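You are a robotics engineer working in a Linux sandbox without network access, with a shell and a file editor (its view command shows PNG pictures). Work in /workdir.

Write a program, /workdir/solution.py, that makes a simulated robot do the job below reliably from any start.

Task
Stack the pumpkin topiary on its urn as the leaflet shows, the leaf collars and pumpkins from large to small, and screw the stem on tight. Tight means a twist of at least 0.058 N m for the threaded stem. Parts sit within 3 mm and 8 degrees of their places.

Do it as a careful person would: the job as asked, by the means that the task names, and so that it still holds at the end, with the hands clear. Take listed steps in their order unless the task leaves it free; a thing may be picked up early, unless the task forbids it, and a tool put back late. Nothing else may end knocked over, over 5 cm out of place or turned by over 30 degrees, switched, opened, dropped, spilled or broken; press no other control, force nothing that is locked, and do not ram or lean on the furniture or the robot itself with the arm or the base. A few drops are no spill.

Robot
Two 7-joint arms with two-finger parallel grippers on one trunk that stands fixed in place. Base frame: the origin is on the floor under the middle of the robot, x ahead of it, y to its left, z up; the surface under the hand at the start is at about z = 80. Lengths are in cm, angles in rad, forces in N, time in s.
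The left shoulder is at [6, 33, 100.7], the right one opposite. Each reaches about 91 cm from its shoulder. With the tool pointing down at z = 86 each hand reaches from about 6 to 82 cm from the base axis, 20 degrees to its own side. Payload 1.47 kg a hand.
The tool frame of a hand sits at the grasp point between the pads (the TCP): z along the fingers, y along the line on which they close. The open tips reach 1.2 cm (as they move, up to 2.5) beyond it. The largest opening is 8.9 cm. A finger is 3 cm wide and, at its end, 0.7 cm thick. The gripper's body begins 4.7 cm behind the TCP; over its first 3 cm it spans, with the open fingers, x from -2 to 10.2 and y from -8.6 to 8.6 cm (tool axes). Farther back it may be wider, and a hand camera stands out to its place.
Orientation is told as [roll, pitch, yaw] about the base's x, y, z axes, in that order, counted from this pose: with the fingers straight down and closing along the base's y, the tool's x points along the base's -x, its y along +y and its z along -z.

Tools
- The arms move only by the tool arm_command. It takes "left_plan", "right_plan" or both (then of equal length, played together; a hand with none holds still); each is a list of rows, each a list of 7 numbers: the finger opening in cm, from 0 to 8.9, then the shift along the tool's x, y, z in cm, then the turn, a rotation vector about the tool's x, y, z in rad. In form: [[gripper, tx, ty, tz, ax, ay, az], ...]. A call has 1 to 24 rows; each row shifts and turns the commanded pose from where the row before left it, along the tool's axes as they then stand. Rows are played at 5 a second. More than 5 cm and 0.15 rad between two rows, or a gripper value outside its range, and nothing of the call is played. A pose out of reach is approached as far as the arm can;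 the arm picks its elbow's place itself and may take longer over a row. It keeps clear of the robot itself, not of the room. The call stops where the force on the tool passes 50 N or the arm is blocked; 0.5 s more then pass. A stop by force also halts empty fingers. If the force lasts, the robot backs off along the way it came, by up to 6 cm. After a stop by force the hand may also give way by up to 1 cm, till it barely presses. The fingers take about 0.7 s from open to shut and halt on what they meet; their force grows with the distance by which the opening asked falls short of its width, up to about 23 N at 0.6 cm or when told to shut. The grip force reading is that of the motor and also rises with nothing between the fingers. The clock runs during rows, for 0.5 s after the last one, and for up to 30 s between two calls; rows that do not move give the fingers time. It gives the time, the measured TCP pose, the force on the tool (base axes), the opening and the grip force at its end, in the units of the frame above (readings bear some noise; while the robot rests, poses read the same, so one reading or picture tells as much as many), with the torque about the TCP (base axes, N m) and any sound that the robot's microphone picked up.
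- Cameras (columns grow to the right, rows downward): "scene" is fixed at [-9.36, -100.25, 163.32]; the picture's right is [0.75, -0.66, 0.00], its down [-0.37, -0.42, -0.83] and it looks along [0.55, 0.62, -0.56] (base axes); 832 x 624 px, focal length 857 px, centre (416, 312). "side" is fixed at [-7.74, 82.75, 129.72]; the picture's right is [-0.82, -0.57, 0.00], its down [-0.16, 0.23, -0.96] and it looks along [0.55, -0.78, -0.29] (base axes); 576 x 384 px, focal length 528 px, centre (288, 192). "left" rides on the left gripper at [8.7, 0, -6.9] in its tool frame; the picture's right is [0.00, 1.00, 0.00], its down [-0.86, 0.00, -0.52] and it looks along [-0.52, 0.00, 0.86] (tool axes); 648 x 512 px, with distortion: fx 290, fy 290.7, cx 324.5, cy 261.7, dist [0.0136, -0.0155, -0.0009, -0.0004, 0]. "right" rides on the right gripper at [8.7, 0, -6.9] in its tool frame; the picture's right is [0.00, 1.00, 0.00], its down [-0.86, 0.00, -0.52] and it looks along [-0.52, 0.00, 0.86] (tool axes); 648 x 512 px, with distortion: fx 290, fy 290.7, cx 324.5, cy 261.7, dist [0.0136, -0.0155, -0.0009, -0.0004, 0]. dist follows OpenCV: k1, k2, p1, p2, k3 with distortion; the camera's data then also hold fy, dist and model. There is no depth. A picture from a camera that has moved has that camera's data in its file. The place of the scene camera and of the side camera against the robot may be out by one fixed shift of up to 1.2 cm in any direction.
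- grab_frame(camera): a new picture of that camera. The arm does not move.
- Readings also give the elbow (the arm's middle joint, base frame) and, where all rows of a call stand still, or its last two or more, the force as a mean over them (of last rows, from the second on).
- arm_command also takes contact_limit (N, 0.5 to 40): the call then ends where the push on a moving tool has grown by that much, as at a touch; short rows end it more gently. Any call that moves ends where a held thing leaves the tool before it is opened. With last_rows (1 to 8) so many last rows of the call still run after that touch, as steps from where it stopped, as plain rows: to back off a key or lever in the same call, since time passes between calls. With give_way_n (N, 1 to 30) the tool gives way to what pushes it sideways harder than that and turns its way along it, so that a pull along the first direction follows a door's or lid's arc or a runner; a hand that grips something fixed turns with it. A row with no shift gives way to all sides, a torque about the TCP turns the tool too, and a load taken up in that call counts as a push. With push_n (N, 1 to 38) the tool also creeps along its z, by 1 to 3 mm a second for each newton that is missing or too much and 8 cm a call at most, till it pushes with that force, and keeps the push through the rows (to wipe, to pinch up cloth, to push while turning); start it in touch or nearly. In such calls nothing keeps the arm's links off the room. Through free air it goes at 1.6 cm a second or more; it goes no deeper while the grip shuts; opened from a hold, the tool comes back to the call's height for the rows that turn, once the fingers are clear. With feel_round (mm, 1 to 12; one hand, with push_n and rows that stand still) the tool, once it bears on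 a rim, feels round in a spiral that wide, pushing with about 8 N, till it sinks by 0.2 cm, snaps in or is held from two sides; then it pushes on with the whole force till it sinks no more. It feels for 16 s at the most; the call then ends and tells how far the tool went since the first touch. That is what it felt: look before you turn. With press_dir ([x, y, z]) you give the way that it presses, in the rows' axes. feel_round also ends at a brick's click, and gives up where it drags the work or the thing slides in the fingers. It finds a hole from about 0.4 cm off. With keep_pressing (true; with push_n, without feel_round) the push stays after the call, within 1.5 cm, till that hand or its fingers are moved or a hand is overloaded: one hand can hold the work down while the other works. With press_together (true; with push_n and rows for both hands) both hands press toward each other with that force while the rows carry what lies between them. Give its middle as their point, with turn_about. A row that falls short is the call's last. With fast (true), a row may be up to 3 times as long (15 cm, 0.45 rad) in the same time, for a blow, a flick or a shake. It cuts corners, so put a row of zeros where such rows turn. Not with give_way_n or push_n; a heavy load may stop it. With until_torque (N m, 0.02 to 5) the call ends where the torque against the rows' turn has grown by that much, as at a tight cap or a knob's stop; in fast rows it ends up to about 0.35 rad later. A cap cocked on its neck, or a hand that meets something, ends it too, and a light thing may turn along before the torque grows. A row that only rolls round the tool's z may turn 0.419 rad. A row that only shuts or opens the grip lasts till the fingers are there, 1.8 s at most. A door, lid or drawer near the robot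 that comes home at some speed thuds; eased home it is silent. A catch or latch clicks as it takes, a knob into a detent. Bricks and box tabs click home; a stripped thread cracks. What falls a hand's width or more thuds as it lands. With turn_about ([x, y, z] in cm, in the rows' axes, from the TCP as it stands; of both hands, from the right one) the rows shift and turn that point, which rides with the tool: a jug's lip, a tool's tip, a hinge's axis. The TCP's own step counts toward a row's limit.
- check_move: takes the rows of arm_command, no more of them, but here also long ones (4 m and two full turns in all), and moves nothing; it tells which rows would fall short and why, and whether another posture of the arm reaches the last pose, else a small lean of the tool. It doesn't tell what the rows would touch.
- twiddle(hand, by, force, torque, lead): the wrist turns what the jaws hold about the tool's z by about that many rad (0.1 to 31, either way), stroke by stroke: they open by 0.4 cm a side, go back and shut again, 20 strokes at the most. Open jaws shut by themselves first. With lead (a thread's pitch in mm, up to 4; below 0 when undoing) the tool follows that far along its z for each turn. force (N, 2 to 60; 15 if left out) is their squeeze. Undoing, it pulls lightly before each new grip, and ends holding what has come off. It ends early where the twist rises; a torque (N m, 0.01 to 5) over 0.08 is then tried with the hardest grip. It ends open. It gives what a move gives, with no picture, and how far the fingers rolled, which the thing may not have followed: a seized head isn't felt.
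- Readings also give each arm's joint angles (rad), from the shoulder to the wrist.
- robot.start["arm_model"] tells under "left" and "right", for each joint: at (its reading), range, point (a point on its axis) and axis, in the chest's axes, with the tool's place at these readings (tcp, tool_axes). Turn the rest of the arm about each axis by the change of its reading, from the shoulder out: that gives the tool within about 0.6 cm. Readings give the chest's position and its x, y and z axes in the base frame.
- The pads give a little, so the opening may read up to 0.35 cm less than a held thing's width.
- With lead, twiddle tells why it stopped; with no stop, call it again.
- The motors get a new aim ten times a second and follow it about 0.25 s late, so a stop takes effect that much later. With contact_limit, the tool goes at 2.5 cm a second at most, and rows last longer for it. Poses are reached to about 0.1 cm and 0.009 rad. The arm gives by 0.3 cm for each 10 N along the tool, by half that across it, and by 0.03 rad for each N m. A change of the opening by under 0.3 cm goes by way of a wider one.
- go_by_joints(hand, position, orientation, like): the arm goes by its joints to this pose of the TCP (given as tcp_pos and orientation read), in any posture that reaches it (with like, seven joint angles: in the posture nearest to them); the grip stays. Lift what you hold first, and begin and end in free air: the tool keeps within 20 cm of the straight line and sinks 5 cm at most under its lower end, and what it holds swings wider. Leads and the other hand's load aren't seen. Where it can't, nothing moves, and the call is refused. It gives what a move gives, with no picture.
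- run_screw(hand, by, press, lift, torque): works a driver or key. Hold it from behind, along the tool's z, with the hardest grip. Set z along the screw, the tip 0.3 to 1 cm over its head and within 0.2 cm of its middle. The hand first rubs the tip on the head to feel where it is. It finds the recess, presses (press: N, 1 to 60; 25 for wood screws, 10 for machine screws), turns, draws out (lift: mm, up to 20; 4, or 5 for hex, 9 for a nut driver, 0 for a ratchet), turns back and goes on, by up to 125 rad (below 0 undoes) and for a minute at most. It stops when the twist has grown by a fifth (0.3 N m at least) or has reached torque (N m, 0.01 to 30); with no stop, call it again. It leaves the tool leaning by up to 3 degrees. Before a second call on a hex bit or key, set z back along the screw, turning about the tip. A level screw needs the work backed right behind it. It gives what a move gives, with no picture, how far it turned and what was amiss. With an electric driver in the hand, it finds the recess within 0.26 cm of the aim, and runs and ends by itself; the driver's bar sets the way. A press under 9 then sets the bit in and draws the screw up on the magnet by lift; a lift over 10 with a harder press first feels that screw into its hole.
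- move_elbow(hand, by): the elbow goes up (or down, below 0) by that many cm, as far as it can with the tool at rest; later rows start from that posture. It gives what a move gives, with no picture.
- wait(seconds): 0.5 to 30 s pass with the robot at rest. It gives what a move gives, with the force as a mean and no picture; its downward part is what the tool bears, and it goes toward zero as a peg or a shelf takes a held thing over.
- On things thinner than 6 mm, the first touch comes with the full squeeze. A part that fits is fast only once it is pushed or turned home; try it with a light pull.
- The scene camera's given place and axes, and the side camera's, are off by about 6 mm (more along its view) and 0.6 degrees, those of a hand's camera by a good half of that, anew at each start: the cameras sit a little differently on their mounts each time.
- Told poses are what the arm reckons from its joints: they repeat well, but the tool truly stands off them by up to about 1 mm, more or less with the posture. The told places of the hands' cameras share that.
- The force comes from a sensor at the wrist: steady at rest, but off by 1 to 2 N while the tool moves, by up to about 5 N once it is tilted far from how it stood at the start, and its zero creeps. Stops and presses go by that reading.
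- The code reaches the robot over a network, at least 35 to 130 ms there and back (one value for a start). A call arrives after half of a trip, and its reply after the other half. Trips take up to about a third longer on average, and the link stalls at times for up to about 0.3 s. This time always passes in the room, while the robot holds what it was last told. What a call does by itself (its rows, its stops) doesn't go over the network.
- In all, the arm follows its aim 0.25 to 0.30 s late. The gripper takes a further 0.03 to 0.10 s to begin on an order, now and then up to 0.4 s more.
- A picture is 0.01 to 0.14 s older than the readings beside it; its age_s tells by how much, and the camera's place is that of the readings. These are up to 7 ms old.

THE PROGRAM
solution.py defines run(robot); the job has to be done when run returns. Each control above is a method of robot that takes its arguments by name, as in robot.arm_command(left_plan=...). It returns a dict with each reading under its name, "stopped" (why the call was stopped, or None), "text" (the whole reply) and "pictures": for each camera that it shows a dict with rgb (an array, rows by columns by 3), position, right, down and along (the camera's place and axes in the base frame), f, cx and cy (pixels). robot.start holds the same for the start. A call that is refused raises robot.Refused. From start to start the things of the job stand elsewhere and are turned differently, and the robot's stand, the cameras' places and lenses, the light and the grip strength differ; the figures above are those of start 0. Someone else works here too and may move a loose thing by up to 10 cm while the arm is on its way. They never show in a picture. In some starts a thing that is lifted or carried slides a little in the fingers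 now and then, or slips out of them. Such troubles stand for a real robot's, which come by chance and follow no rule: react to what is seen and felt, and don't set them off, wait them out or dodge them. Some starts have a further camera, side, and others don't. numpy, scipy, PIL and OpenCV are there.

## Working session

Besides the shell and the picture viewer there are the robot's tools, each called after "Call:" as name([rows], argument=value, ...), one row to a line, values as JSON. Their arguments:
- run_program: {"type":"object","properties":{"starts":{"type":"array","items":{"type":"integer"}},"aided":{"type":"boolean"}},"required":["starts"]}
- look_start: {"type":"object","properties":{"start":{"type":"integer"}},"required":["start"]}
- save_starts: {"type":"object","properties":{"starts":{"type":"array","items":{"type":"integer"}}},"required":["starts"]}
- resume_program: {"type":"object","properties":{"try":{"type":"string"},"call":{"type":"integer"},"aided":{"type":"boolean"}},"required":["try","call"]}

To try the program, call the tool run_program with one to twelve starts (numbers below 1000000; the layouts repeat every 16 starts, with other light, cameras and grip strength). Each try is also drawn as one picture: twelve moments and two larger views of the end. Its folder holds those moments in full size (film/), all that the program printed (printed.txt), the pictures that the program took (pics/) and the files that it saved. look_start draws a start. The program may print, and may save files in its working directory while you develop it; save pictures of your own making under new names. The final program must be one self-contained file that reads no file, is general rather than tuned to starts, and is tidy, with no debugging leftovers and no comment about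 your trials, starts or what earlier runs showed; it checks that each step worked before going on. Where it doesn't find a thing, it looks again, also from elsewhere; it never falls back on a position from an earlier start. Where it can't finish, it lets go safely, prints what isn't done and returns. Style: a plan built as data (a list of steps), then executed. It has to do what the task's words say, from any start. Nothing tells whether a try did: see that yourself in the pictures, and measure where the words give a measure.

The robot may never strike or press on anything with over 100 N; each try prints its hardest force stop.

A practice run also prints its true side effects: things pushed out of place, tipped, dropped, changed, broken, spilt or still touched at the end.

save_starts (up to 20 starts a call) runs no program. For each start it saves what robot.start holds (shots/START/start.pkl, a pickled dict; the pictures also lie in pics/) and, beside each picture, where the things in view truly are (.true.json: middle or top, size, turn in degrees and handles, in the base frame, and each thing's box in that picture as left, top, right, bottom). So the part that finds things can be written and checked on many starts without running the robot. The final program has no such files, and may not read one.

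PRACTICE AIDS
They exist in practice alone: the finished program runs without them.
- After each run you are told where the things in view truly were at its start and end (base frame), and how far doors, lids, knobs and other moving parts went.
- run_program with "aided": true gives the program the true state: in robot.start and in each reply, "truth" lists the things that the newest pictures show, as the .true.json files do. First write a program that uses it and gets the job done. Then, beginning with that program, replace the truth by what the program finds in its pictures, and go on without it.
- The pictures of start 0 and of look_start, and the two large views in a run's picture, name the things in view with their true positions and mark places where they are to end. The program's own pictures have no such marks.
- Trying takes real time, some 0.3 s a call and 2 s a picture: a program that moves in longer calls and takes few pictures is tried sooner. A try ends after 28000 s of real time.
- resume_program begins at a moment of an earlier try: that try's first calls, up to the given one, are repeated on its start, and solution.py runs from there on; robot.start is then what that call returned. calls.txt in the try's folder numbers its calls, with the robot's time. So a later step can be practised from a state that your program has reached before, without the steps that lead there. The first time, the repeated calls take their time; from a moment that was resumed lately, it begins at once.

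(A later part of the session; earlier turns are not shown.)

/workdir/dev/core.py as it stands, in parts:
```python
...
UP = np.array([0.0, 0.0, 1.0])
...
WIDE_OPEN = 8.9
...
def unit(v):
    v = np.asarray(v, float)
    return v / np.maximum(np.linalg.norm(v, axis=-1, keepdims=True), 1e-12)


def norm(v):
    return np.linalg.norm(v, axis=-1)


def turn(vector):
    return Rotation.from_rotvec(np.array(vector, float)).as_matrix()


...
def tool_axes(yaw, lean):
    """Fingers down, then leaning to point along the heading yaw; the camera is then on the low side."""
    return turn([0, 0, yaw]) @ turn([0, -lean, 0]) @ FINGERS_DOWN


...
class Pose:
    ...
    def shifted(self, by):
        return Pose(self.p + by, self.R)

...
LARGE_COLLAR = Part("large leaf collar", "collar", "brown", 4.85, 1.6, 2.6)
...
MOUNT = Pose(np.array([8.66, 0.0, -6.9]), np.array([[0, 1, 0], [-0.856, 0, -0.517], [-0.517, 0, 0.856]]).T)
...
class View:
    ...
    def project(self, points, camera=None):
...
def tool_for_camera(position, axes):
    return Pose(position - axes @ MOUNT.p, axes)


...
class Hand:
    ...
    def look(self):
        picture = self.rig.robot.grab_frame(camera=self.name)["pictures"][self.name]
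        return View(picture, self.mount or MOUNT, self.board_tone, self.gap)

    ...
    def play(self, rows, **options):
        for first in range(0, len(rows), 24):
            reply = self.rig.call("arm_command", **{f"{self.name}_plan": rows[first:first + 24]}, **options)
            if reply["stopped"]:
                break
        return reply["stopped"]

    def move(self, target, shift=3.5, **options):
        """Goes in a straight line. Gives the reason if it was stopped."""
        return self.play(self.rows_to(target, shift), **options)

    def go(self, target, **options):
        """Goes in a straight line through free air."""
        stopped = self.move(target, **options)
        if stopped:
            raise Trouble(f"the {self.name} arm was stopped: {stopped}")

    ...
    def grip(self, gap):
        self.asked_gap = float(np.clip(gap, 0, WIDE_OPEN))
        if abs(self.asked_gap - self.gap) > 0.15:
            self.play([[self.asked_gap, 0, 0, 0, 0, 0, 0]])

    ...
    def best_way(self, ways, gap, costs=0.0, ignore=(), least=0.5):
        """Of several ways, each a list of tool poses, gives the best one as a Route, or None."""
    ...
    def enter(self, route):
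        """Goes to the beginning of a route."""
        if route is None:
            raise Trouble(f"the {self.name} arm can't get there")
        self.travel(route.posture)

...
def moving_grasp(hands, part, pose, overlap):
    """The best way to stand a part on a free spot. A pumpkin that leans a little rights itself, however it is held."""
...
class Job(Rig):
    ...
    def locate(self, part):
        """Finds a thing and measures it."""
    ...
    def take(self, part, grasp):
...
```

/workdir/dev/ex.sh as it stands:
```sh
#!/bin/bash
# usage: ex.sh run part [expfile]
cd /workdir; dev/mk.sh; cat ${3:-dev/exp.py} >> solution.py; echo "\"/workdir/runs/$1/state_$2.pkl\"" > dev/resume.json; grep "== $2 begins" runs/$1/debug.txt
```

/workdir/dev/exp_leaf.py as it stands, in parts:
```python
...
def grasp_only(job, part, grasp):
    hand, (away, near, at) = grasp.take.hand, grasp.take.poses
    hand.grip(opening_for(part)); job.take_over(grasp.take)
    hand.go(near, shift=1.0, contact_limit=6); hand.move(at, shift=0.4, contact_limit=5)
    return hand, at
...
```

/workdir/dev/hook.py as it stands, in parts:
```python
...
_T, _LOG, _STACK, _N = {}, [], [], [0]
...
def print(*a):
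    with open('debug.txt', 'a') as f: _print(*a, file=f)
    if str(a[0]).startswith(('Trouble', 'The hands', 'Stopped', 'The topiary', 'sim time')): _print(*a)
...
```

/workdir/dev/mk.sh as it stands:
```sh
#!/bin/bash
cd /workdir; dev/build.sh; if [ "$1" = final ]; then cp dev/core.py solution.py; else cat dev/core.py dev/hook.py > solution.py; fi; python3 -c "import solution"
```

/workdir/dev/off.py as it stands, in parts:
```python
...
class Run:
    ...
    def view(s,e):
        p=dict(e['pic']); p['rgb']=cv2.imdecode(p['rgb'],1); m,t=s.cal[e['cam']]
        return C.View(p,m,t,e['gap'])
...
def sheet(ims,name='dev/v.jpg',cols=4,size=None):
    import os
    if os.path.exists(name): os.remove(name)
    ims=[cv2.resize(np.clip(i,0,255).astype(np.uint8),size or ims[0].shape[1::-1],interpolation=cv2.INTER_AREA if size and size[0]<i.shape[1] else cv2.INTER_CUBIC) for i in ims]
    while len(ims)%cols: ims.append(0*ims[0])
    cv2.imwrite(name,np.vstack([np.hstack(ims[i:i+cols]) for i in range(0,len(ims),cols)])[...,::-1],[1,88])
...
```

Call:
run_program(starts=[44,76,92,108,61,77,93,109], aided=true)

```text
start 44: the program ran to its end; ended at 103 s after 70 calls; force stops 0; side effects: leaf pink was pushed out of place; picture: runs/035_start44/film.png
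truly, at the start (base frame, cm): topiary urn middle [67.5, 1.9, 91.5], turned 79.0 degrees; leaf collar middle [71.2, -40.2, 81.3], turned -81.0 degrees; large topiary pumpkin middle [54.3, 27.8, 83.1], turned -178.0 degrees; leaf collar middle [49.1, -20.6, 81.1], turned -9.0 degrees; middle-sized topiary pumpkin middle [49.8, -2.1, 81.9], turned -38.0 degrees; leaf collar middle [51.6, -39.9, 81.4], turned -55.0 degrees; small topiary pumpkin middle [60.2, 14.3, 82.5], turned -157.0 degrees; threaded stem middle [58.1, -7.1, 81.7], turned 145.0 degrees; topiary pumpkin board middle [61.1, 22.6, 80.4], turned -96.0 degrees; mini pumpkin middle [56.7, 43.0, 83.6], turned 118.0 degrees; mini pumpkin middle [63.0, 44.5, 83.6], turned -5.0 degrees; wooden crate middle [60.0, 51.0, 85.5], turned 0.0 degrees; tall foam gourd middle [62.0, 51.7, 87.5], turned -76.0 degrees
truly, at the end (base frame, cm): topiary urn middle [67.5, 1.9, 91.5], turned 79.0 degrees; leaf collar middle [65.0, -29.1, 81.7], turned -63.0 degrees; large topiary pumpkin middle [54.3, 27.8, 83.1], turned -178.0 degrees; leaf collar middle [49.1, -20.6, 81.1], turned -9.0 degrees; middle-sized topiary pumpkin middle [49.8, -2.1, 81.9], turned -38.0 degrees; leaf collar middle [51.6, -39.9, 81.4], turned -55.0 degrees; small topiary pumpkin middle [60.2, 14.3, 82.5], turned -157.0 degrees; threaded stem middle [58.1, -7.1, 81.7], turned 145.0 degrees; topiary collar board middle [62.6, -26.8, 80.4], turned -89.0 degrees; fabric maple leaf middle [65.5, -34.5, 81.0], its own corners [[68.2, -37.9, 80.9], [66.6, -30.2, 80.9], [62.2, -30.8, 80.9], [63.9, -39.1, 80.9]], 100% lying open; fabric maple leaf middle [56.5, -46.3, 80.0], its own corners [[60.6, -44.9, 80.0], [52.8, -43.9, 80.0], [51.9, -48.3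, 80.0], [60.4, -49.4, 80.0]], 100% lying open; fabric maple leaf middle [81.7, -48.5, 80.0], its own corners [[83.8, -52.4, 80.0], [83.5, -44.5, 80.0], [79.0, -44.4, 80.0], [79.3, -52.9, 80.0]], 100% lying open; fabric maple leaf middle [63.2, -55.1, 80.0], its own corners [[63.4, -59.5, 80.0], [66.6, -52.2, 80.0], [62.6, -50.1, 80.0], [59.2, -58.0, 80.0]], 100% lying open; large pine cone middle [92.5, -43.4, 83.1], turned 0.0 degrees; fabric maple leaf middle [74.7, -58.7, 80.0], its own corners [[75.2, -63.1, 80.0], [77.9, -55.7, 80.0], [73.8, -53.8, 80.0], [70.8, -61.8, 80.0]], 100% lying open; topiary leaflet middle [88.3, 2.1, 93.3], turned -91.0 degrees
truly, parts that move: lantern door turns from 0 (shut) to 120 (open) degrees: 0 at the start, 0 to 0 on the way, 0 at the end; middle bench drawer slides from 0 (shut) to 360 (open) mm: 0 at the start, 0 to 0 on the way, 0 at the end
sim time forces [0.  0.2 0.1] [ 0.3 -0.1  0.7] lean 0.0
The topiary is stacked and its stem is tight.
sim time 103.1 calls 70 pics 13 cpu 7

start 76: the program ran to its end; ended at 110 s after 69 calls; force stops 0; side effects: leaf pink was pushed out of place; picture: runs/035_start76/film.png
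truly, at the start (base frame, cm): topiary urn middle [67.5, 1.9, 91.5], turned 79.0 degrees; leaf collar middle [71.2, -40.2, 81.3], turned -81.0 degrees; large topiary pumpkin middle [54.3, 27.8, 83.1], turned -178.0 degrees; leaf collar middle [49.1, -20.6, 81.1], turned -9.0 degrees; middle-sized topiary pumpkin middle [49.8, -2.1, 81.9], turned -38.0 degrees; leaf collar middle [51.6, -39.9, 81.4], turned -55.0 degrees; small topiary pumpkin middle [60.2, 14.3, 82.5], turned -157.0 degrees; threaded stem middle [58.1, -7.1, 81.7], turned 145.0 degrees; topiary pumpkin board middle [61.1, 22.6, 80.4], turned -96.0 degrees; mini pumpkin middle [63.0, 44.5, 83.6], turned -5.0 degrees; wooden crate middle [60.0, 51.0, 85.5], turned 0.0 degrees; tall foam gourd middle [62.0, 51.7, 87.5], turned -76.0 degrees; topiary collar board middle [62.6, -26.8, 80.4], turned -89.0 degrees
truly, at the end (base frame, cm): topiary urn middle [67.5, 1.9, 91.5], turned 79.0 degrees; leaf collar middle [65.0, -29.0, 81.7], turned -65.0 degrees; large topiary pumpkin middle [54.3, 27.8, 83.1], turned -178.0 degrees; leaf collar middle [49.1, -20.6, 81.1], turned -9.0 degrees; middle-sized topiary pumpkin middle [49.8, -2.1, 81.9], turned -38.0 degrees; leaf collar middle [51.7, -39.9, 81.4], turned -55.0 degrees; small topiary pumpkin middle [60.2, 14.3, 82.5], turned -157.0 degrees; threaded stem middle [58.1, -7.1, 81.7], turned 145.0 degrees; topiary collar board middle [62.6, -26.8, 80.4], turned -89.0 degrees; fabric maple leaf middle [65.7, -34.1, 81.0], its own corners [[69.0, -37.0, 80.9], [66.1, -29.7, 80.9], [61.8, -31.1, 80.9], [64.9, -39.0, 80.9]], 100% lying open; fabric maple leaf middle [56.5, -46.3, 80.0], its own corners [[60.6, -44.9, 80.0], [52.8, -43.9, 80.0], [51.9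, -48.3, 80.0], [60.4, -49.4, 80.0]], 100% lying open; fabric maple leaf middle [81.7, -48.5, 80.0], its own corners [[83.8, -52.4, 80.0], [83.5, -44.5, 80.0], [79.0, -44.4, 80.0], [79.3, -52.9, 80.0]], 100% lying open; fabric maple leaf middle [63.2, -55.1, 80.0], its own corners [[63.4, -59.5, 80.0], [66.6, -52.2, 80.0], [62.6, -50.1, 80.0], [59.2, -58.0, 80.0]], 100% lying open; large pine cone middle [92.5, -43.4, 83.1], turned 0.0 degrees; fabric maple leaf middle [74.7, -58.7, 80.0], its own corners [[75.2, -63.1, 80.0], [77.9, -55.7, 80.0], [73.8, -53.8, 80.0], [70.8, -61.8, 80.0]], 100% lying open; topiary leaflet middle [88.3, 2.1, 93.3], turned -91.0 degrees
truly, parts that move: lantern door turns from 0 (shut) to 120 (open) degrees: 0 at the start, 0 to 0 on the way, 0 at the end; middle bench drawer slides from 0 (shut) to 360 (open) mm: 0 at the start, 0 to 0 on the way, 0 at the end
sim time forces [-0.2  0.4 -0.2] [-0.2  0.7  0. ] lean 0.0
The topiary is stacked and its stem is tight.
sim time 109.7 calls 69 pics 13 cpu 7

start 92: the program ran to its end; ended at 104 s after 69 calls; force stops 0; side effects: leaf pink was pushed out of place; picture: runs/035_start92/film.png
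truly, at the start (base frame, cm): topiary urn middle [67.5, 1.9, 91.5], turned 79.0 degrees; leaf collar middle [71.2, -40.2, 81.3], turned -81.0 degrees; large topiary pumpkin middle [54.3, 27.8, 83.1], turned -178.0 degrees; leaf collar middle [49.1, -20.6, 81.1], turned -9.0 degrees; middle-sized topiary pumpkin middle [49.8, -2.1, 81.9], turned -38.0 degrees; leaf collar middle [51.6, -39.9, 81.4], turned -55.0 degrees; small topiary pumpkin middle [60.2, 14.3, 82.5], turned -157.0 degrees; threaded stem middle [58.1, -7.1, 81.7], turned 145.0 degrees; topiary pumpkin board middle [61.1, 22.6, 80.4], turned -96.0 degrees; mini pumpkin middle [63.0, 44.5, 83.6], turned -5.0 degrees; wooden crate middle [60.0, 51.0, 85.5], turned 0.0 degrees; tall foam gourd middle [62.0, 51.7, 87.5], turned -76.0 degrees; topiary collar board middle [62.6, -26.8, 80.4], turned -89.0 degrees
truly, at the end (base frame, cm): topiary urn middle [67.5, 1.9, 91.5], turned 79.0 degrees; leaf collar middle [65.0, -29.0, 81.7], turned -61.0 degrees; large topiary pumpkin middle [54.3, 27.8, 83.1], turned -178.0 degrees; leaf collar middle [49.1, -20.6, 81.1], turned -9.0 degrees; middle-sized topiary pumpkin middle [49.8, -2.1, 81.9], turned -38.0 degrees; leaf collar middle [51.7, -39.9, 81.4], turned -55.0 degrees; small topiary pumpkin middle [60.2, 14.3, 82.5], turned -157.0 degrees; threaded stem middle [58.1, -7.1, 81.7], turned 145.0 degrees; topiary collar board middle [62.6, -26.8, 80.4], turned -89.0 degrees; fabric maple leaf middle [65.8, -34.2, 81.0], its own corners [[69.0, -37.2, 80.9], [66.2, -29.8, 80.9], [61.9, -31.1, 80.9], [64.9, -39.1, 80.9]], 100% lying open; fabric maple leaf middle [56.5, -46.3, 80.0], its own corners [[60.6, -44.9, 80.0], [52.8, -43.9, 80.0], [51.9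, -48.3, 80.0], [60.4, -49.4, 80.0]], 100% lying open; fabric maple leaf middle [81.7, -48.5, 80.0], its own corners [[83.8, -52.4, 80.0], [83.5, -44.5, 80.0], [79.0, -44.4, 80.0], [79.3, -52.9, 80.0]], 100% lying open; fabric maple leaf middle [63.2, -55.1, 80.0], its own corners [[63.4, -59.5, 80.0], [66.6, -52.2, 80.0], [62.6, -50.1, 80.0], [59.2, -58.0, 80.0]], 100% lying open; large pine cone middle [92.5, -43.4, 83.1], turned 0.0 degrees; fabric maple leaf middle [74.7, -58.7, 80.0], its own corners [[75.2, -63.1, 80.0], [77.9, -55.7, 80.0], [73.8, -53.8, 80.0], [70.8, -61.8, 80.0]], 100% lying open; topiary leaflet middle [88.3, 2.1, 93.3], turned -91.0 degrees
truly, parts that move: lantern door turns from 0 (shut) to 120 (open) degrees: 0 at the start, 0 to 0 on the way, 0 at the end; middle bench drawer slides from 0 (shut) to 360 (open) mm: 0 at the start, 0 to 0 on the way, 0 at the end
sim time forces [-0.2  0.3  0.3] [0.  0.1 0.2] lean 0.0
The topiary is stacked and its stem is tight.
sim time 103.8 calls 69 pics 13 cpu 7

start 108: the program ran to its end; ended at 109 s after 70 calls; force stops 0; side effects: leaf pink was pushed out of place; picture: runs/035_start108/film.png
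truly, at the start (base frame, cm): topiary urn middle [67.5, 1.9, 91.5], turned 79.0 degrees; leaf collar middle [71.2, -40.2, 81.3], turned -81.0 degrees; large topiary pumpkin middle [54.3, 27.8, 83.1], turned -178.0 degrees; leaf collar middle [49.1, -20.6, 81.1], turned -9.0 degrees; middle-sized topiary pumpkin middle [49.8, -2.1, 81.9], turned -38.0 degrees; leaf collar middle [51.6, -39.9, 81.4], turned -55.0 degrees; small topiary pumpkin middle [60.2, 14.3, 82.5], turned -157.0 degrees; threaded stem middle [58.1, -7.1, 81.7], turned 145.0 degrees; topiary pumpkin board middle [61.1, 22.6, 80.4], turned -96.0 degrees; mini pumpkin middle [63.0, 44.5, 83.6], turned -5.0 degrees; wooden crate middle [60.0, 51.0, 85.5], turned 0.0 degrees; tall foam gourd middle [62.0, 51.7, 87.5], turned -76.0 degrees; topiary collar board middle [62.6, -26.8, 80.4], turned -89.0 degrees; middle bench drawer middle [45.7, -4.0, 66.9], slid to 0.0 (shut 0.0, open 36.0)
truly, at the end (base frame, cm): topiary urn middle [67.5, 1.9, 91.5], turned 79.0 degrees; leaf collar middle [65.0, -28.9, 81.7], turned -72.0 degrees; large topiary pumpkin middle [54.3, 27.8, 83.1], turned -178.0 degrees; leaf collar middle [49.1, -20.6, 81.1], turned -9.0 degrees; middle-sized topiary pumpkin middle [49.8, -2.1, 81.9], turned -38.0 degrees; leaf collar middle [51.6, -39.9, 81.4], turned -55.0 degrees; small topiary pumpkin middle [60.2, 14.3, 82.5], turned -157.0 degrees; threaded stem middle [58.1, -7.1, 81.7], turned 145.0 degrees; topiary collar board middle [62.6, -26.8, 80.4], turned -89.0 degrees; fabric maple leaf middle [65.0, -34.2, 81.0], its own corners [[67.8, -37.5, 80.9], [65.8, -30.0, 80.9], [61.4, -30.8, 80.9], [63.6, -39.0, 80.9]], 100% lying open; fabric maple leaf middle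 [56.5, -46.3, 80.0], its own corners [[60.6, -44.9, 80.0], [52.8, -43.9, 80.0], [51.9, -48.3, 80.0], [60.4, -49.4, 80.0]], 100% lying open; fabric maple leaf middle [81.7, -48.5, 80.0], its own corners [[83.8, -52.4, 80.0], [83.5, -44.5, 80.0], [79.0, -44.4, 80.0], [79.3, -52.9, 80.0]], 100% lying open; fabric maple leaf middle [63.2, -55.1, 80.0], its own corners [[63.4, -59.5, 80.0], [66.6, -52.2, 80.0], [62.6, -50.1, 80.0], [59.2, -58.0, 80.0]], 100% lying open; large pine cone middle [92.5, -43.4, 83.1], turned 0.0 degrees; fabric maple leaf middle [74.7, -58.7, 80.0], its own corners [[75.2, -63.1, 80.0], [77.9, -55.7, 80.0], [73.8, -53.8, 80.0], [70.8, -61.8, 80.0]], 100% lying open; topiary leaflet middle [88.3, 2.1, 93.3], turned -91.0 degrees
truly, parts that move: middle bench drawer slides from 0 (shut) to 360 (open) mm: 0 at the start, 0 to 0 on the way, 0 at the end; lantern door turns from 0 (shut) to 120 (open) degrees: 0 at the start, 0 to 0 on the way, 0 at the end
sim time forces [-0.1 -0.1  0.3] [0. 0. 0.] lean 0.0
The topiary is stacked and its stem is tight.
sim time 109.3 calls 70 pics 13 cpu 7

start 61: the program ran to its end; ended at 106 s after 69 calls; force stops 0; side effects: leaf brown was pushed out of place; picture: runs/035_start61/film.png
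truly, at the start (base frame, cm): topiary urn middle [46.8, -4.8, 91.5], turned 83.0 degrees; leaf collar middle [51.9, -45.0, 81.2], turned -28.0 degrees; large topiary pumpkin middle [44.0, 23.8, 82.6], turned 97.0 degrees; leaf collar middle [66.2, -9.3, 80.8], turned -13.0 degrees; middle-sized topiary pumpkin middle [76.3, 18.7, 81.9], turned 54.0 degrees; leaf collar middle [45.6, -24.5, 81.4], turned 44.0 degrees; small topiary pumpkin middle [55.0, 2.1, 81.6], turned 170.0 degrees; threaded stem middle [63.5, 1.4, 81.7], turned -115.0 degrees; mini pumpkin middle [51.7, 38.0, 83.6], turned 118.0 degrees; topiary pumpkin board middle [56.0, 17.6, 80.4], turned -87.0 degrees; mini pumpkin middle [58.0, 39.5, 83.6], turned -5.0 degrees; wooden crate middle [55.0, 46.0, 85.5], turned 0.0 degrees; tall foam gourd middle [57.0, 46.7, 87.5], turned -76.0 degrees; topiary collar board middle [58.8, -30.6, 80.4], turned -87.0 degrees; mini pumpkin middle [72.7, 38.0, 83.6], turned -47.0 degrees
truly, at the end (base frame, cm): topiary urn middle [46.8, -4.8, 91.5], turned 83.0 degrees; leaf collar middle [61.0, -32.0, 81.7], turned -1.0 degrees; large topiary pumpkin middle [44.0, 23.8, 82.6], turned 97.0 degrees; leaf collar middle [66.2, -9.3, 80.8], turned -13.0 degrees; middle-sized topiary pumpkin middle [76.3, 18.7, 81.9], turned 54.0 degrees; leaf collar middle [45.6, -24.5, 81.4], turned 44.0 degrees; small topiary pumpkin middle [55.0, 2.1, 81.6], turned 170.0 degrees; threaded stem middle [63.5, 1.4, 81.7], turned -115.0 degrees; topiary collar board middle [58.8, -30.6, 80.4], turned -87.0 degrees; fabric maple leaf middle [63.9, -37.1, 81.5], its own corners [[68.0, -35.5, 81.4], [60.2, -36.6, 81.2], [60.7, -40.9, 81.3], [66.2, -34.9, 80.9]], 84% lying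 open; fabric maple leaf middle [65.2, -50.2, 80.0], its own corners [[66.9, -54.2, 80.0], [67.3, -46.4, 80.0], [62.9, -45.8, 80.0], [62.4, -54.3, 80.0]], 100% lying open; fabric maple leaf middle [76.7, -53.5, 80.0], its own corners [[78.8, -57.4, 80.0], [78.5, -49.5, 80.0], [74.0, -49.4, 80.0], [74.3, -57.9, 80.0]], 100% lying open; fabric maple leaf middle [58.2, -60.1, 80.0], its own corners [[58.4, -64.5, 80.0], [61.6, -57.2, 80.0], [57.6, -55.1, 80.0], [54.2, -63.0, 80.0]], 100% lying open; topiary leaflet middle [84.3, -9.0, 93.3], turned -90.0 degrees; large pine cone middle [87.5, -48.4, 83.1], turned 0.0 degrees; fabric maple leaf middle [69.7, -63.7, 80.0], its own corners [[70.2, -68.1, 80.0], [72.9, -60.7, 80.0], [68.8, -58.8, 80.0], [65.8, -66.8, 80.0]], 100% lying open
truly, parts that move: lantern door turns from 0 (shut) to 120 (open) degrees: 0 at the start, 0 to 0 on the way, 0 at the end
sim time forces [-0.1 -0.2  0.4] [-0.4 -0.1  0.5] lean 0.0
The topiary is stacked and its stem is tight.
sim time 105.9 calls 69 pics 13 cpu 7

start 77: the program ran to its end; ended at 110 s after 69 calls; force stops 0; side effects: none; picture: runs/035_start77/film.png
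truly, at the start (base frame, cm): topiary urn middle [46.8, -4.8, 91.5], turned 83.0 degrees; leaf collar middle [51.9, -45.0, 81.2], turned -28.0 degrees; large topiary pumpkin middle [44.0, 23.8, 82.6], turned 97.0 degrees; leaf collar middle [66.2, -9.3, 80.8], turned -13.0 degrees; middle-sized topiary pumpkin middle [76.3, 18.7, 81.9], turned 54.0 degrees; leaf collar middle [45.6, -24.5, 81.4], turned 44.0 degrees; small topiary pumpkin middle [55.0, 2.1, 81.6], turned 170.0 degrees; threaded stem middle [63.5, 1.4, 81.7], turned -115.0 degrees; topiary pumpkin board middle [56.0, 17.6, 80.4], turned -87.0 degrees; mini pumpkin middle [51.7, 38.0, 83.6], turned 118.0 degrees; topiary collar board middle [58.8, -30.6, 80.4], turned -87.0 degrees; middle bench drawer middle [40.7, -9.0, 66.9], slid to 0.0 (shut 0.0, open 36.0); mini pumpkin middle [58.0, 39.5, 83.6], turned -5.0 degrees
truly, at the end (base frame, cm): topiary urn middle [46.8, -4.8, 91.5], turned 83.0 degrees; leaf collar middle [60.0, -32.9, 81.7], turned -2.0 degrees; large topiary pumpkin middle [44.0, 23.8, 82.6], turned 97.0 degrees; leaf collar middle [66.2, -9.3, 80.8], turned -13.0 degrees; middle-sized topiary pumpkin middle [76.3, 18.7, 81.9], turned 54.0 degrees; leaf collar middle [45.6, -24.5, 81.4], turned 44.0 degrees; small topiary pumpkin middle [55.0, 2.1, 81.6], turned 170.0 degrees; threaded stem middle [63.5, 1.4, 81.7], turned -115.0 degrees; topiary collar board middle [58.8, -30.6, 80.4], turned -87.0 degrees; fabric maple leaf middle [65.2, -50.2, 80.0], its own corners [[66.9, -54.2, 80.0], [67.3, -46.4, 80.0], [62.9, -45.8, 80.0], [62.4, -54.3, 80.0]], 100% lying open; fabric maple leaf middle [47.8, -48.2, 80.0], its own corners [[51.4, -45.7, 80.0], [43.7, -46.9,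 80.1], [44.0, -51.4, 80.0], [52.5, -50.0, 80.1]], 100% lying open; fabric maple leaf middle [76.7, -53.5, 80.0], its own corners [[78.8, -57.4, 80.0], [78.5, -49.5, 80.0], [74.0, -49.4, 80.0], [74.3, -57.9, 80.0]], 100% lying open; fabric maple leaf middle [58.2, -60.1, 80.0], its own corners [[58.4, -64.5, 80.0], [61.6, -57.2, 80.0], [57.6, -55.1, 80.0], [54.2, -63.0, 80.0]], 100% lying open; large pine cone middle [87.5, -48.4, 83.1], turned 0.0 degrees; fabric maple leaf middle [69.7, -63.7, 80.0], its own corners [[70.2, -68.1, 80.0], [72.9, -60.7, 80.0], [68.8, -58.8, 80.0], [65.8, -66.8, 80.0]], 100% lying open; topiary leaflet middle [84.3, -9.0, 93.3], turned -90.0 degrees
truly, parts that move: middle bench drawer slides from 0 (shut) to 360 (open) mm: 0 at the start, 0 to 0 on the way, 0 at the end; lantern door turns from 0 (shut) to 120 (open) degrees: 0 at the start, 0 to 0 on the way, 0 at the end
sim time forces [ 0.  -0.3  0. ] [ 0.1 -0.3 -0.1] lean 0.0
The topiary is stacked and its stem is tight.
sim time 109.8 calls 69 pics 13 cpu 7

start 93: the program ran to its end; ended at 108 s after 71 calls; force stops 0; side effects: none; picture: runs/035_start93/film.png
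truly, at the start (base frame, cm): topiary urn middle [46.8, -4.8, 91.5], turned 83.0 degrees; leaf collar middle [51.9, -45.0, 81.2], turned -28.0 degrees; large topiary pumpkin middle [44.0, 23.8, 82.6], turned 97.0 degrees; leaf collar middle [66.2, -9.3, 80.8], turned -13.0 degrees; middle-sized topiary pumpkin middle [76.3, 18.7, 81.9], turned 54.0 degrees; leaf collar middle [45.6, -24.5, 81.4], turned 44.0 degrees; small topiary pumpkin middle [55.0, 2.1, 81.6], turned 170.0 degrees; threaded stem middle [63.5, 1.4, 81.7], turned -115.0 degrees; topiary pumpkin board middle [56.0, 17.6, 80.4], turned -87.0 degrees; mini pumpkin middle [51.7, 38.0, 83.6], turned 118.0 degrees; mini pumpkin middle [58.0, 39.5, 83.6], turned -5.0 degrees; wooden crate middle [55.0, 46.0, 85.5], turned 0.0 degrees; tall foam gourd middle [57.0, 46.7, 87.5], turned -76.0 degrees; topiary collar board middle [58.8, -30.6, 80.4], turned -87.0 degrees; middle bench drawer middle [40.7, -9.0, 66.9], slid to 0.0 (shut 0.0, open 36.0); mini pumpkin middle [72.7, 38.0, 83.6], turned -47.0 degrees
truly, at the end (base frame, cm): topiary urn middle [46.8, -4.8, 91.5], turned 83.0 degrees; leaf collar middle [60.1, -33.2, 81.7], turned -8.0 degrees; large topiary pumpkin middle [44.0, 23.8, 82.6], turned 97.0 degrees; leaf collar middle [66.2, -9.3, 80.8], turned -13.0 degrees; middle-sized topiary pumpkin middle [76.3, 18.7, 81.9], turned 54.0 degrees; leaf collar middle [45.6, -24.5, 81.4], turned 44.0 degrees; small topiary pumpkin middle [55.0, 2.1, 81.6], turned 170.0 degrees; threaded stem middle [63.5, 1.4, 81.7], turned -115.0 degrees; topiary collar board middle [58.8, -30.6, 80.4], turned -87.0 degrees; fabric maple leaf middle [65.2, -50.2, 80.0], its own corners [[66.9, -54.2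, 80.0], [67.3, -46.4, 80.0], [62.9, -45.8, 80.0], [62.4, -54.3, 80.0]], 100% lying open; fabric maple leaf middle [48.0, -49.1, 80.0], its own corners [[51.7, -46.7, 80.0], [43.9, -47.6, 80.0], [44.0, -52.1, 80.0], [52.5, -51.1, 80.1]], 100% lying open; fabric maple leaf middle [76.7, -53.5, 80.0], its own corners [[78.8, -57.4, 80.0], [78.5, -49.5, 80.0], [74.0, -49.4, 80.0], [74.3, -57.9, 80.0]], 100% lying open; fabric maple leaf middle [58.2, -60.1, 80.0], its own corners [[58.4, -64.5, 80.0], [61.6, -57.2, 80.0], [57.6, -55.1, 80.0], [54.2, -63.0, 80.0]], 100% lying open; large pine cone middle [87.5, -48.4, 83.1], turned 0.0 degrees; fabric maple leaf middle [69.7, -63.7, 80.0], its own corners [[70.2, -68.1, 80.0], [72.9, -60.7, 80.0], [68.8, -58.8, 80.0], [65.8, -66.8, 80.0]], 100% lying open; topiary leaflet middle [84.3, -9.0, 93.3], turned -90.0 degrees
truly, parts that move: middle bench drawer slides from 0 (shut) to 360 (open) mm: 0 at the start, 0 to 0 on the way, 0 at the end; lantern door turns from 0 (shut) to 120 (open) degrees: 0 at the start, 0 to 0 on the way, 0 at the end; right bench drawer slides from 0 (shut) to 360 (open) mm: 0 at the start, 0 to 0 on the way, 0 at the end
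sim time forces [-0.2  0.6  0.4] [-0.1  0.1  0.2] lean 0.0
The topiary is stacked and its stem is tight.
sim time 108.1 calls 71 pics 13 cpu 7

start 109: the program ran to its end; ended at 108 s after 70 calls; force stops 0; side effects: leaf brown was pushed out of place; picture: runs/035_start109/film.png
truly, at the start (base frame, cm): topiary urn middle [46.8, -4.8, 91.5], turned 83.0 degrees; leaf collar middle [51.9, -45.0, 81.2], turned -28.0 degrees; large topiary pumpkin middle [44.0, 23.8, 82.6], turned 97.0 degrees; leaf collar middle [66.2, -9.3, 80.8], turned -13.0 degrees; middle-sized topiary pumpkin middle [76.3, 18.7, 81.9], turned 54.0 degrees; leaf collar middle [45.6, -24.5, 81.4], turned 44.0 degrees; small topiary pumpkin middle [55.0, 2.1, 81.6], turned 170.0 degrees; threaded stem middle [63.5, 1.4, 81.7], turned -115.0 degrees; mini pumpkin middle [51.7, 38.0, 83.6], turned 118.0 degrees; topiary pumpkin board middle [56.0, 17.6, 80.4], turned -87.0 degrees; mini pumpkin middle [58.0, 39.5, 83.6], turned -5.0 degrees; tall foam gourd middle [57.0, 46.7, 87.5], turned -76.0 degrees; wooden crate middle [55.0, 46.0, 85.5], turned 0.0 degrees; topiary collar board middle [58.8, -30.6, 80.4], turned -87.0 degrees
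truly, at the end (base frame, cm): topiary urn middle [46.8, -4.8, 91.5], turned 83.0 degrees; leaf collar middle [61.0, -32.0, 81.7], turned -7.0 degrees; large topiary pumpkin middle [44.0, 23.8, 82.6], turned 97.0 degrees; leaf collar middle [66.2, -9.3, 80.8], turned -13.0 degrees; middle-sized topiary pumpkin middle [76.3, 18.7, 81.9], turned 54.0 degrees; leaf collar middle [45.6, -24.5, 81.4], turned 44.0 degrees; small topiary pumpkin middle [55.0, 2.1, 81.6], turned 170.0 degrees; threaded stem middle [63.5, 1.4, 81.7], turned -115.0 degrees; topiary collar board middle [58.8, -30.6, 80.4], turned -87.0 degrees; fabric maple leaf middle [62.0, -38.2, 80.9], its own corners [[57.7, -37.6, 80.9], [65.1, -35.1, 81.3], [66.9, -39.1, 80.9], [58.9, -42.0, 80.9]], 100% lying open; fabric maple leaf middle [65.2, -50.2, 80.0], its own corners [[66.9, -54.2, 80.0], [67.3, -46.4, 80.0], [62.9, -45.8, 80.0], [62.4, -54.3, 80.0]], 100% lying open; fabric maple leaf middle [76.7, -53.5, 80.0], its own corners [[78.8, -57.4, 80.0], [78.5, -49.5, 80.0], [74.0, -49.4, 80.0], [74.3, -57.9, 80.0]], 100% lying open; fabric maple leaf middle [58.2, -60.1, 80.0], its own corners [[58.4, -64.5, 80.0], [61.6, -57.2, 80.0], [57.6, -55.1, 80.0], [54.2, -63.0, 80.0]], 100% lying open; large pine cone middle [87.5, -48.4, 83.1], turned 0.0 degrees; topiary leaflet middle [84.3, -9.0, 93.3], turned -90.0 degrees; fabric maple leaf middle [69.7, -63.7, 80.0], its own corners [[70.2, -68.1, 80.0], [72.9, -60.7, 80.0], [68.8, -58.8, 80.0], [65.8, -66.8, 80.0]], 100% lying open
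truly, parts that move: lantern door turns from 0 (shut) to 120 (open) degrees: 0 at the start, 0 to 0 on the way, 0 at the end
sim time forces [ 0.4 -0.1  0.2] [0.5 0.  0.1] lean 0.0
The topiary is stacked and its stem is tight.
sim time 108.0 calls 70 pics 13 cpu 7
```

```bash
cd /workdir; cp dev/exp_leaf_head.py dev/exp_leaf.py; cat >> dev/exp_leaf.py <<'E'
def lf(job, near):
    d = job.robot.grab_frame(camera='scene'); L = [t for t in d['truth'] if t['name'].startswith('fabric')]
    t = min(L, key=lambda t: norm(np.array(t['centre'][:2]) - near)); return t
def experiment(job, spy):
    part = LARGE_COLLAR
    pose = job.locate(part); g = moving_grasp(job.hands.values(), part, pose, 0); near = pose.p[:2] + (0, -6)
    hand, at = grasp_only(job, part, g); hand.grip(0)
    t = lf(job, near); print('start', t['centre'], t['top_z'], _T['cL']['centre']); away = unit((_T['cL']['centre'] - np.array(t['centre'])) * (1, 1, 0))
    def up(z, shift, side=0): hand.go(at.shifted(z * UP + side * away), shift=shift)
    def P0(): up(2, 0.12)
    def P1():
        for z in (0.2, 0.5, 1, 2): up(z, 0.1)
    def P2(): up(0.7, 0.03); up(2, 0.12)
    def P3(): up(2, 2)
    def P4(): up(0.25, 0.1, 1.0); up(2, 0.12, 1.0); up(2, 0.5)
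    def P5(): hand.play([[0, *(at.R.T @ UP * 6).tolist(), 0, 0, 0], [0] * 7], fast=True); up(2, 1)
    for rnd in range(5):
        for P in (P1, P0, P2, P3, P4, P5):
            P(); t = lf(job, near); print('TRIAL', P.__name__, 'HOOK' if t['top_z'] > 80.7 else 'free', t['centre'], t['top_z'], end_of(job, hand, at, near))
def end_of(job, hand, at, near):
    hand.go(at.shifted(0.1 * UP), shift=0.25); hand.grip(3.2); hand.go(at, shift=0.1); t = lf(job, near); hand.grip(0)
    return f"| put down: {t['centre']} {t['top_z']} collar {_T['cL']['centre']} {_T['cL']['tilt']}"
E
dev/ex.sh 029_start60 cL dev/exp_leaf.py
```

```text
== cL begins after call 58
```

Call:
resume_program(try="runs/029_start60", call=58, aided=true)

```text
start 60: the program ran to its end; ended at 433 s after 265 calls; force stops 0; side effects: tp collar brown is still touched; picture: runs/036_start60/film.png
truly, at the start (base frame, cm): topiary urn middle [67.5, 1.9, 91.5], turned 79.0 degrees; leaf collar middle [71.2, -40.2, 81.3], turned -81.0 degrees; large topiary pumpkin middle [54.3, 27.8, 83.1], turned -178.0 degrees; leaf collar middle [49.1, -20.6, 81.1], turned -9.0 degrees; middle-sized topiary pumpkin middle [49.8, -2.1, 81.9], turned -38.0 degrees; leaf collar middle [51.6, -39.9, 81.4], turned -55.0 degrees; small topiary pumpkin middle [60.2, 14.3, 82.5], turned -157.0 degrees; threaded stem middle [58.1, -7.1, 81.7], turned 145.0 degrees; topiary pumpkin board middle [61.1, 22.6, 80.4], turned -96.0 degrees; mini pumpkin middle [63.0, 44.5, 83.6], turned -5.0 degrees; wooden crate middle [60.0, 51.0, 85.5], turned 0.0 degrees; tall foam gourd middle [62.0, 51.7, 87.5], turned -76.0 degrees
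truly, at the end (base frame, cm): topiary urn middle [67.5, 1.9, 91.5], turned 79.0 degrees; leaf collar middle [71.2, -40.1, 81.2], turned -81.0 degrees; large topiary pumpkin middle [54.3, 27.8, 83.1], turned -178.0 degrees; leaf collar middle [48.9, -20.4, 81.1], turned -6.0 degrees; middle-sized topiary pumpkin middle [49.8, -2.1, 81.9], turned -38.0 degrees; leaf collar middle [51.8, -40.0, 81.2], turned -58.0 degrees; small topiary pumpkin middle [60.2, 14.3, 82.5], turned -157.0 degrees; threaded stem middle [58.1, -7.1, 81.7], turned 145.0 degrees; fabric maple leaf middle [69.9, -44.6, 80.5], its own corners [[72.5, -47.8, 80.1], [70.8, -40.9, 80.0], [66.4, -41.5, 80.0], [69.6, -44.1, 80.0]], 100% lying open; fabric maple leaf middle [81.7, -48.5, 80.0], its own corners [[83.8, -52.4, 80.0], [83.5, -44.5, 80.0], [79.0, -44.4, 80.0], [79.3, -52.9, 80.0]], 100% lying open; fabric maple leaf middle [56.5, -46.3, 80.0], its own corners [[60.6, -44.9, 80.0], [52.8, -43.9, 80.0], [51.9, -48.3, 80.0], [60.4, -49.4, 80.0]], 100% lying open; topiary collar board middle [62.7, -26.2, 80.4], turned -87.0 degrees; fabric maple leaf middle [63.2, -55.1, 80.0], its own corners [[63.4, -59.5, 80.0], [66.6, -52.2, 80.0], [62.6, -50.1, 80.0], [59.2, -58.0, 80.0]], 100% lying open; fabric maple leaf middle [74.7, -58.7, 80.0], its own corners [[75.2, -63.1, 80.0], [77.9, -55.7, 80.0], [73.8, -53.8, 80.0], [70.8, -61.8, 80.0]], 100% lying open; large pine cone middle [92.5, -43.4, 83.1], turned 0.0 degrees; fabric maple leaf middle [86.5, -61.9, 80.0], its own corners [[83.2, -59.0, 80.0], [86.2, -66.3, 80.0], [90.5, -64.8, 80.0], [87.2, -56.9, 80.0]], 100% lying open
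truly, parts that move: lantern door turns from 0 (shut) to 120 (open) degrees: 0 at the start, 0 to 0 on the way, 0 at the end; middle bench drawer slides from 0 (shut) to 360 (open) mm: 0 at the start, 0 to 0 on the way, 0 at the end
sim time 432.6 calls 323 pics 3 cpu 5
```

```bash
cd /workdir && cat runs/036_start60/debug.txt | cut -c1-160
```

```text
  #70 measured cL [ 71.2  -40.12  81.14] tilt 7 fit 1.00 | err [-0.    0.08 -0.16] tilt 10
  moving_grasp right lean 0.0 cost 1.9+1.7 to [ 65.   -24.    84.09] 1.1s
start [70.0, -45.3, 80.0] 80.2 [71.2, -40.2, 81.3]
TRIAL P1 HOOK [70.2, -45.2, 81.4] 82.2 | put down: [70.1, -45.3, 80.0] 80.1 collar [71.3, -40.2, 81.3] 10
TRIAL P0 HOOK [70.1, -45.2, 81.4] 82.3 | put down: [70.0, -45.3, 80.2] 80.5 collar [71.3, -40.2, 81.3] 7
TRIAL P2 HOOK [69.9, -45.0, 81.5] 83.3 | put down: [70.0, -45.2, 80.0] 80.1 collar [71.2, -40.2, 81.2] 10
TRIAL P3 HOOK [70.1, -45.1, 81.1] 82.6 | put down: [70.1, -45.1, 80.0] 80.1 collar [71.2, -40.1, 81.3] 11
TRIAL P4 HOOK [69.8, -45.6, 81.1] 82.5 | put down: [69.9, -45.8, 80.0] 80.1 collar [71.2, -40.1, 81.2] 10
TRIAL P5 HOOK [69.6, -45.4, 81.5] 82.2 | put down: [69.6, -45.4, 80.1] 80.4 collar [71.3, -40.1, 81.2] 10
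TRIAL P1 HOOK [69.5, -45.3, 81.1] 82.4 | put down: [69.6, -45.4, 80.1] 80.3 collar [71.2, -40.2, 81.2] 9
TRIAL P0 HOOK [69.6, -45.3, 81.2] 82.5 | put down: [69.6, -45.5, 80.1] 80.3 collar [71.2, -40.2, 81.1] 9
TRIAL P2 HOOK [69.7, -45.3, 81.1] 82.4 | put down: [69.7, -45.4, 80.1] 80.3 collar [71.4, -40.2, 81.1] 9
TRIAL P3 HOOK [69.6, -45.4, 81.2] 82.0 | put down: [69.6, -45.4, 80.1] 80.3 collar [71.2, -40.2, 81.1] 9
TRIAL P4 HOOK [69.5, -45.9, 81.2] 82.5 | put down: [69.5, -46.0, 80.1] 80.3 collar [71.3, -40.3, 81.2] 9
TRIAL P5 HOOK [69.2, -45.8, 81.5] 82.5 | put down: [69.4, -45.8, 80.7] 81.6 collar [71.3, -40.3, 81.1] 9
TRIAL P1 HOOK [69.3, -45.8, 81.2] 82.0 | put down: [69.3, -45.7, 80.5] 81.4 collar [71.3, -40.2, 81.1] 9
TRIAL P0 HOOK [69.3, -45.8, 81.4] 82.1 | put down: [69.2, -45.7, 80.5] 81.4 collar [71.3, -40.2, 81.2] 9
TRIAL P2 HOOK [69.2, -45.7, 81.4] 82.3 | put down: [69.3, -45.8, 80.4] 81.4 collar [71.2, -40.3, 81.1] 9
TRIAL P3 HOOK [69.2, -45.8, 81.5] 82.3 | put down: [69.2, -45.8, 80.5] 81.4 collar [71.3, -40.3, 81.2] 9
TRIAL P4 HOOK [69.1, -46.0, 81.5] 82.3 | put down: [69.2, -45.9, 80.5] 81.4 collar [71.3, -40.3, 81.2] 9
TRIAL P5 HOOK [69.6, -45.3, 81.5] 82.5 | put down: [69.7, -45.2, 80.6] 81.6 collar [71.3, -40.3, 81.1] 9
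TRIAL P1 HOOK [70.0, -45.2, 82.2] 83.9 | put down: [69.9, -45.5, 80.6] 81.6 collar [71.3, -40.5, 81.1] 9
TRIAL P0 HOOK [69.8, -45.4, 81.6] 82.5 | put down: [69.9, -45.3, 80.6] 81.5 collar [71.4, -40.4, 81.1] 9
TRIAL P2 HOOK [69.9, -45.3, 81.5] 82.3 | put down: [70.0, -45.1, 80.6] 81.5 collar [71.3, -40.4, 81.1] 9
TRIAL P3 HOOK [69.9, -45.1, 81.5] 82.3 | put down: [70.0, -45.2, 80.6] 81.5 collar [71.3, -40.5, 81.1] 9
TRIAL P4 HOOK [70.2, -45.0, 82.2] 83.7 | put down: [70.3, -44.9, 80.6] 81.4 collar [71.3, -40.4, 81.1] 8
TRIAL P5 HOOK [70.1, -44.8, 82.2] 82.9 | put down: [70.2, -44.9, 80.6] 81.4 collar [71.3, -40.4, 81.1] 9
TRIAL P1 HOOK [70.2, -44.8, 82.5] 83.5 | put down: [70.2, -44.8, 80.5] 81.5 collar [71.3, -40.4, 81.1] 9
TRIAL P0 HOOK [70.0, -44.7, 82.4] 83.3 | put down: [70.1, -44.8, 80.6] 81.4 collar [71.3, -40.3, 81.1] 9
TRIAL P2 HOOK [70.1, -44.8, 81.5] 82.3 | put down: [70.0, -44.7, 80.6] 81.2 collar [71.3, -40.2, 81.2] 9
TRIAL P3 HOOK [69.9, -44.7, 82.5] 83.2 | put down: [70.0, -44.6, 80.6] 81.2 collar [71.2, -40.2, 81.1] 9
TRIAL P4 HOOK [69.9, -44.7, 82.4] 83.4 | put down: [69.8, -44.7, 80.5] 81.2 collar [71.2, -40.1, 81.2] 10
TRIAL P5 HOOK [69.9, -44.6, 82.4] 83.1 | put down: [70.0, -44.6, 80.5] 81.1 collar [71.2, -40.1, 81.2] 9
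sim time 432.6 calls 323 pics 3 cpu 5
```

```bash
cd /workdir; cp dev/exp_leaf_head.py dev/exp_leaf.py; cat >> dev/exp_leaf.py <<'E'
def lf(job, near):
    d = job.robot.grab_frame(camera='scene'); L = [t for t in d['truth'] if t['name'].startswith('fabric')]
    t = min(L, key=lambda t: norm(np.array(t['centre'][:2]) - near)); return t
def peek(job, hand, place, dist, options):
    ways = []
    for yaw, lean in options:
        ax = tool_axes(yaw, lean); ways.append([tool_for_camera(place - dist * (ax @ MOUNT.axis + 0.35 * ax @ MOUNT.R[:, 1] * -1), ax)])
    r = hand.best_way(ways, WIDE_OPEN, least=0.6)
    if r: hand.enter(r); hand.look()
    print('peek', r and options[r.choice])
def experiment(job, spy):
    part = LARGE_COLLAR; R, L = job.hands['right'], job.hands['left']
    pose = job.locate(part); g = moving_grasp(job.hands.values(), part, pose, 0); near = pose.p[:2] + (0, -6)
    for yaws in ((0, 0.3), (1.2, 1.5), (-1.2, -0.9)):
        peek(job, R, pose.p + (0, -3, -1), 17, [(y, l) for y in yaws for l in (0.3, 0.2)])
    job.take(part, g); t = lf(job, near); print(t)
    R.look()
    R.move(Pose(np.array([52, -14, 100.]), R.pose.R), shift=1.5); t = lf(job, (52, -18)); print(t)
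    c = np.array(_T['cL']['centre']) + (0, -2, -1)
    for yaws in ((-1.5, -1.2), (-0.6, -0.4)):
        for leans in ((0.6, 0.5), (1.0, 0.9)):
            try: peek(job, L, c, 22, [(y, l) for y in yaws for l in leans])
            except Trouble as e: print(e)
    for a in (1.5, 1.5):
        R.move(Pose(R.pose.p, turn([0, 0, a]) @ R.pose.R)); L.look(); R.look()
E
dev/ex.sh 029_start60 cL dev/exp_leaf.py
```

```text
== cL begins after call 58
```

Call:
resume_program(try="runs/029_start60", call=58, aided=true)

```text
start 60: the program ran to its end; ended at 183 s after 65 calls; force stops 0; side effects: leaf pink was pushed out of place; tp collar brown is still touched; picture: runs/037_start60/film.png
truly, at the start (base frame, cm): topiary urn middle [67.5, 1.9, 91.5], turned 79.0 degrees; leaf collar middle [71.2, -40.2, 81.3], turned -81.0 degrees; large topiary pumpkin middle [54.3, 27.8, 83.1], turned -178.0 degrees; leaf collar middle [49.1, -20.6, 81.1], turned -9.0 degrees; middle-sized topiary pumpkin middle [49.8, -2.1, 81.9], turned -38.0 degrees; leaf collar middle [51.6, -39.9, 81.4], turned -55.0 degrees; small topiary pumpkin middle [60.2, 14.3, 82.5], turned -157.0 degrees; threaded stem middle [58.1, -7.1, 81.7], turned 145.0 degrees; topiary pumpkin board middle [61.1, 22.6, 80.4], turned -96.0 degrees; mini pumpkin middle [63.0, 44.5, 83.6], turned -5.0 degrees; wooden crate middle [60.0, 51.0, 85.5], turned 0.0 degrees; tall foam gourd middle [62.0, 51.7, 87.5], turned -76.0 degrees
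truly, at the end (base frame, cm): topiary urn middle [67.5, 1.9, 91.5], turned 79.0 degrees; leaf collar middle [51.7, -14.3, 97.7], turned 57.0 degrees; large topiary pumpkin middle [54.3, 27.8, 83.1], turned -178.0 degrees; leaf collar middle [49.1, -20.6, 81.1], turned -9.0 degrees; middle-sized topiary pumpkin middle [49.8, -2.1, 81.9], turned -38.0 degrees; leaf collar middle [51.6, -39.9, 81.4], turned -55.0 degrees; small topiary pumpkin middle [60.2, 14.3, 82.5], turned -157.0 degrees; threaded stem middle [58.1, -7.1, 81.7], turned 145.0 degrees; fabric maple leaf middle [55.4, -11.7, 95.4], its own corners [[54.7, -8.2, 93.3], [52.4, -13.9, 95.9], [56.2, -16.2, 96.8], [57.6, -11.0, 91.5]], 92% lying open; topiary collar board middle [62.6, -26.8, 80.4], turned -89.0 degrees; middle bench drawer middle [45.7, -4.0, 66.9], slid to 0.0 (shut 0.0, open 36.0); fabric maple leaf middle [56.5, -46.3, 80.0], its own corners [[60.6, -44.9, 80.0], [52.8, -43.9, 80.0], [51.9, -48.3, 80.0], [60.4, -49.4, 80.0]], 100% lying open; topiary leaflet middle [88.3, 2.1, 93.3], turned -91.0 degrees; topiary pumpkin board middle [61.1, 22.6, 80.4], turned -96.0 degrees
truly, parts that move: lantern door turns from 0 (shut) to 120 (open) degrees: 0 at the start, 0 to 0 on the way, 0 at the end; middle bench drawer slides from 0 (shut) to 360 (open) mm: 0 at the start, 0 to 0 on the way, 0 at the end
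sim time 182.4 calls 123 pics 16 cpu 4
```

```bash
cd /workdir && cat runs/037_start60/debug.txt | cut -c1-330; cat > dev/t1.py <<'E'
import sys,pickle; sys.path.insert(0,'/workdir/dev')
from off import *
r=Run(sys.argv[1]); ims=[]
for e in r.L[int(sys.argv[2]):]:
    v=r.view(e); p=np.array(e['T']['cL']['centre'])+(0,-2,-1); c=v.project(p); h=int(min(190,290*7.5/C.norm(p-v.camera.p))); x,y=int(np.clip(c[0],h*5//4,648-h*5//4)),int(np.clip(c[1],h,512-h))
    ims.append(255*(v.rgb[y-h:y+h,x-h*5//4:x+h*5//4]/255)**0.75); print(e['n'],e['cam'],end='; ')
sheet(ims,cols=4,size=(450,360))
E
python3 dev/t1.py 037_start60 1
```

```text
  #70 measured cL [ 71.19 -40.13  81.17] tilt 8 fit 1.00 | err [-0.01  0.07 -0.13] tilt 10
  moving_grasp right lean 0.0 cost 1.9+1.7 to [ 65.   -24.    84.09] 1.1s
peek (0.3, 0.3)
peek (1.2, 0.2)
peek (-1.2, 0.2)
    #89 shows take cL True 0.87/0.41 true off 0.2
    #95 HELD cL true-thought [-0.06 -0.04  0.06] in tool [-0.01 -0.07 -0.06] tilt 10 gap 2.56; urn true-thought [0.05 0.06]
{'name': 'fabric maple leaf', 'centre': [70.5, -45.5, 86.0], 'corners': [[67.8, -41.8, 87.0], [65.4, -45.0, 85.3], [72.8, -48.0, 83.6], [72.3, -42.2, 86.6]], 'top_z': 87.2, 'own_corners': [[72.8, -48.0, 83.6], [72.3, -42.2, 86.6], [67.8, -41.8, 87.0], [68.6, -47.2, 82.1]], 'lies_open': 0.97}
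    #97 HELD cL true-thought [-0.04 -0.04  0.08] in tool [-0.01 -0.05 -0.08] tilt 10 gap 2.56; urn true-thought [0.05 0.06]
{'name': 'fabric maple leaf', 'centre': [50.8, -18.3, 95.6], 'corners': [[47.7, -14.8, 96.6], [45.7, -18.2, 94.8], [53.4, -20.7, 93.3], [52.2, -14.7, 96.1]], 'top_z': 96.8, 'own_corners': [[53.4, -20.7, 93.3], [52.2, -14.7, 96.1], [47.7, -14.8, 96.6], [49.2, -20.3, 91.7]], 'lies_open': 0.97}
peek (-1.2, 0.6)
peek (-1.2, 1.0)
peek None
peek (-0.4, 1.0)
    #120 HELD cL true-thought [-0.07 -0.04  0.11] in tool [ 0.09 -0.03 -0.1 ] tilt 10 gap 2.56; urn true-thought [0.05 0.06]
    #123 HELD cL true-thought [-0.05 -0.06  0.06] in tool [ 0.08  0.03 -0.05] tilt 11 gap 2.56; urn true-thought [0.05 0.06]
sim time 182.4 calls 123 pics 16 cpu 4
68 right; 70 right; 77 right; 79 right; 86 right; 89 right; 95 right; 97 right; 106 left; 110 left; 117 left; 119 left; 120 right; 122 left; 123 right; 
```

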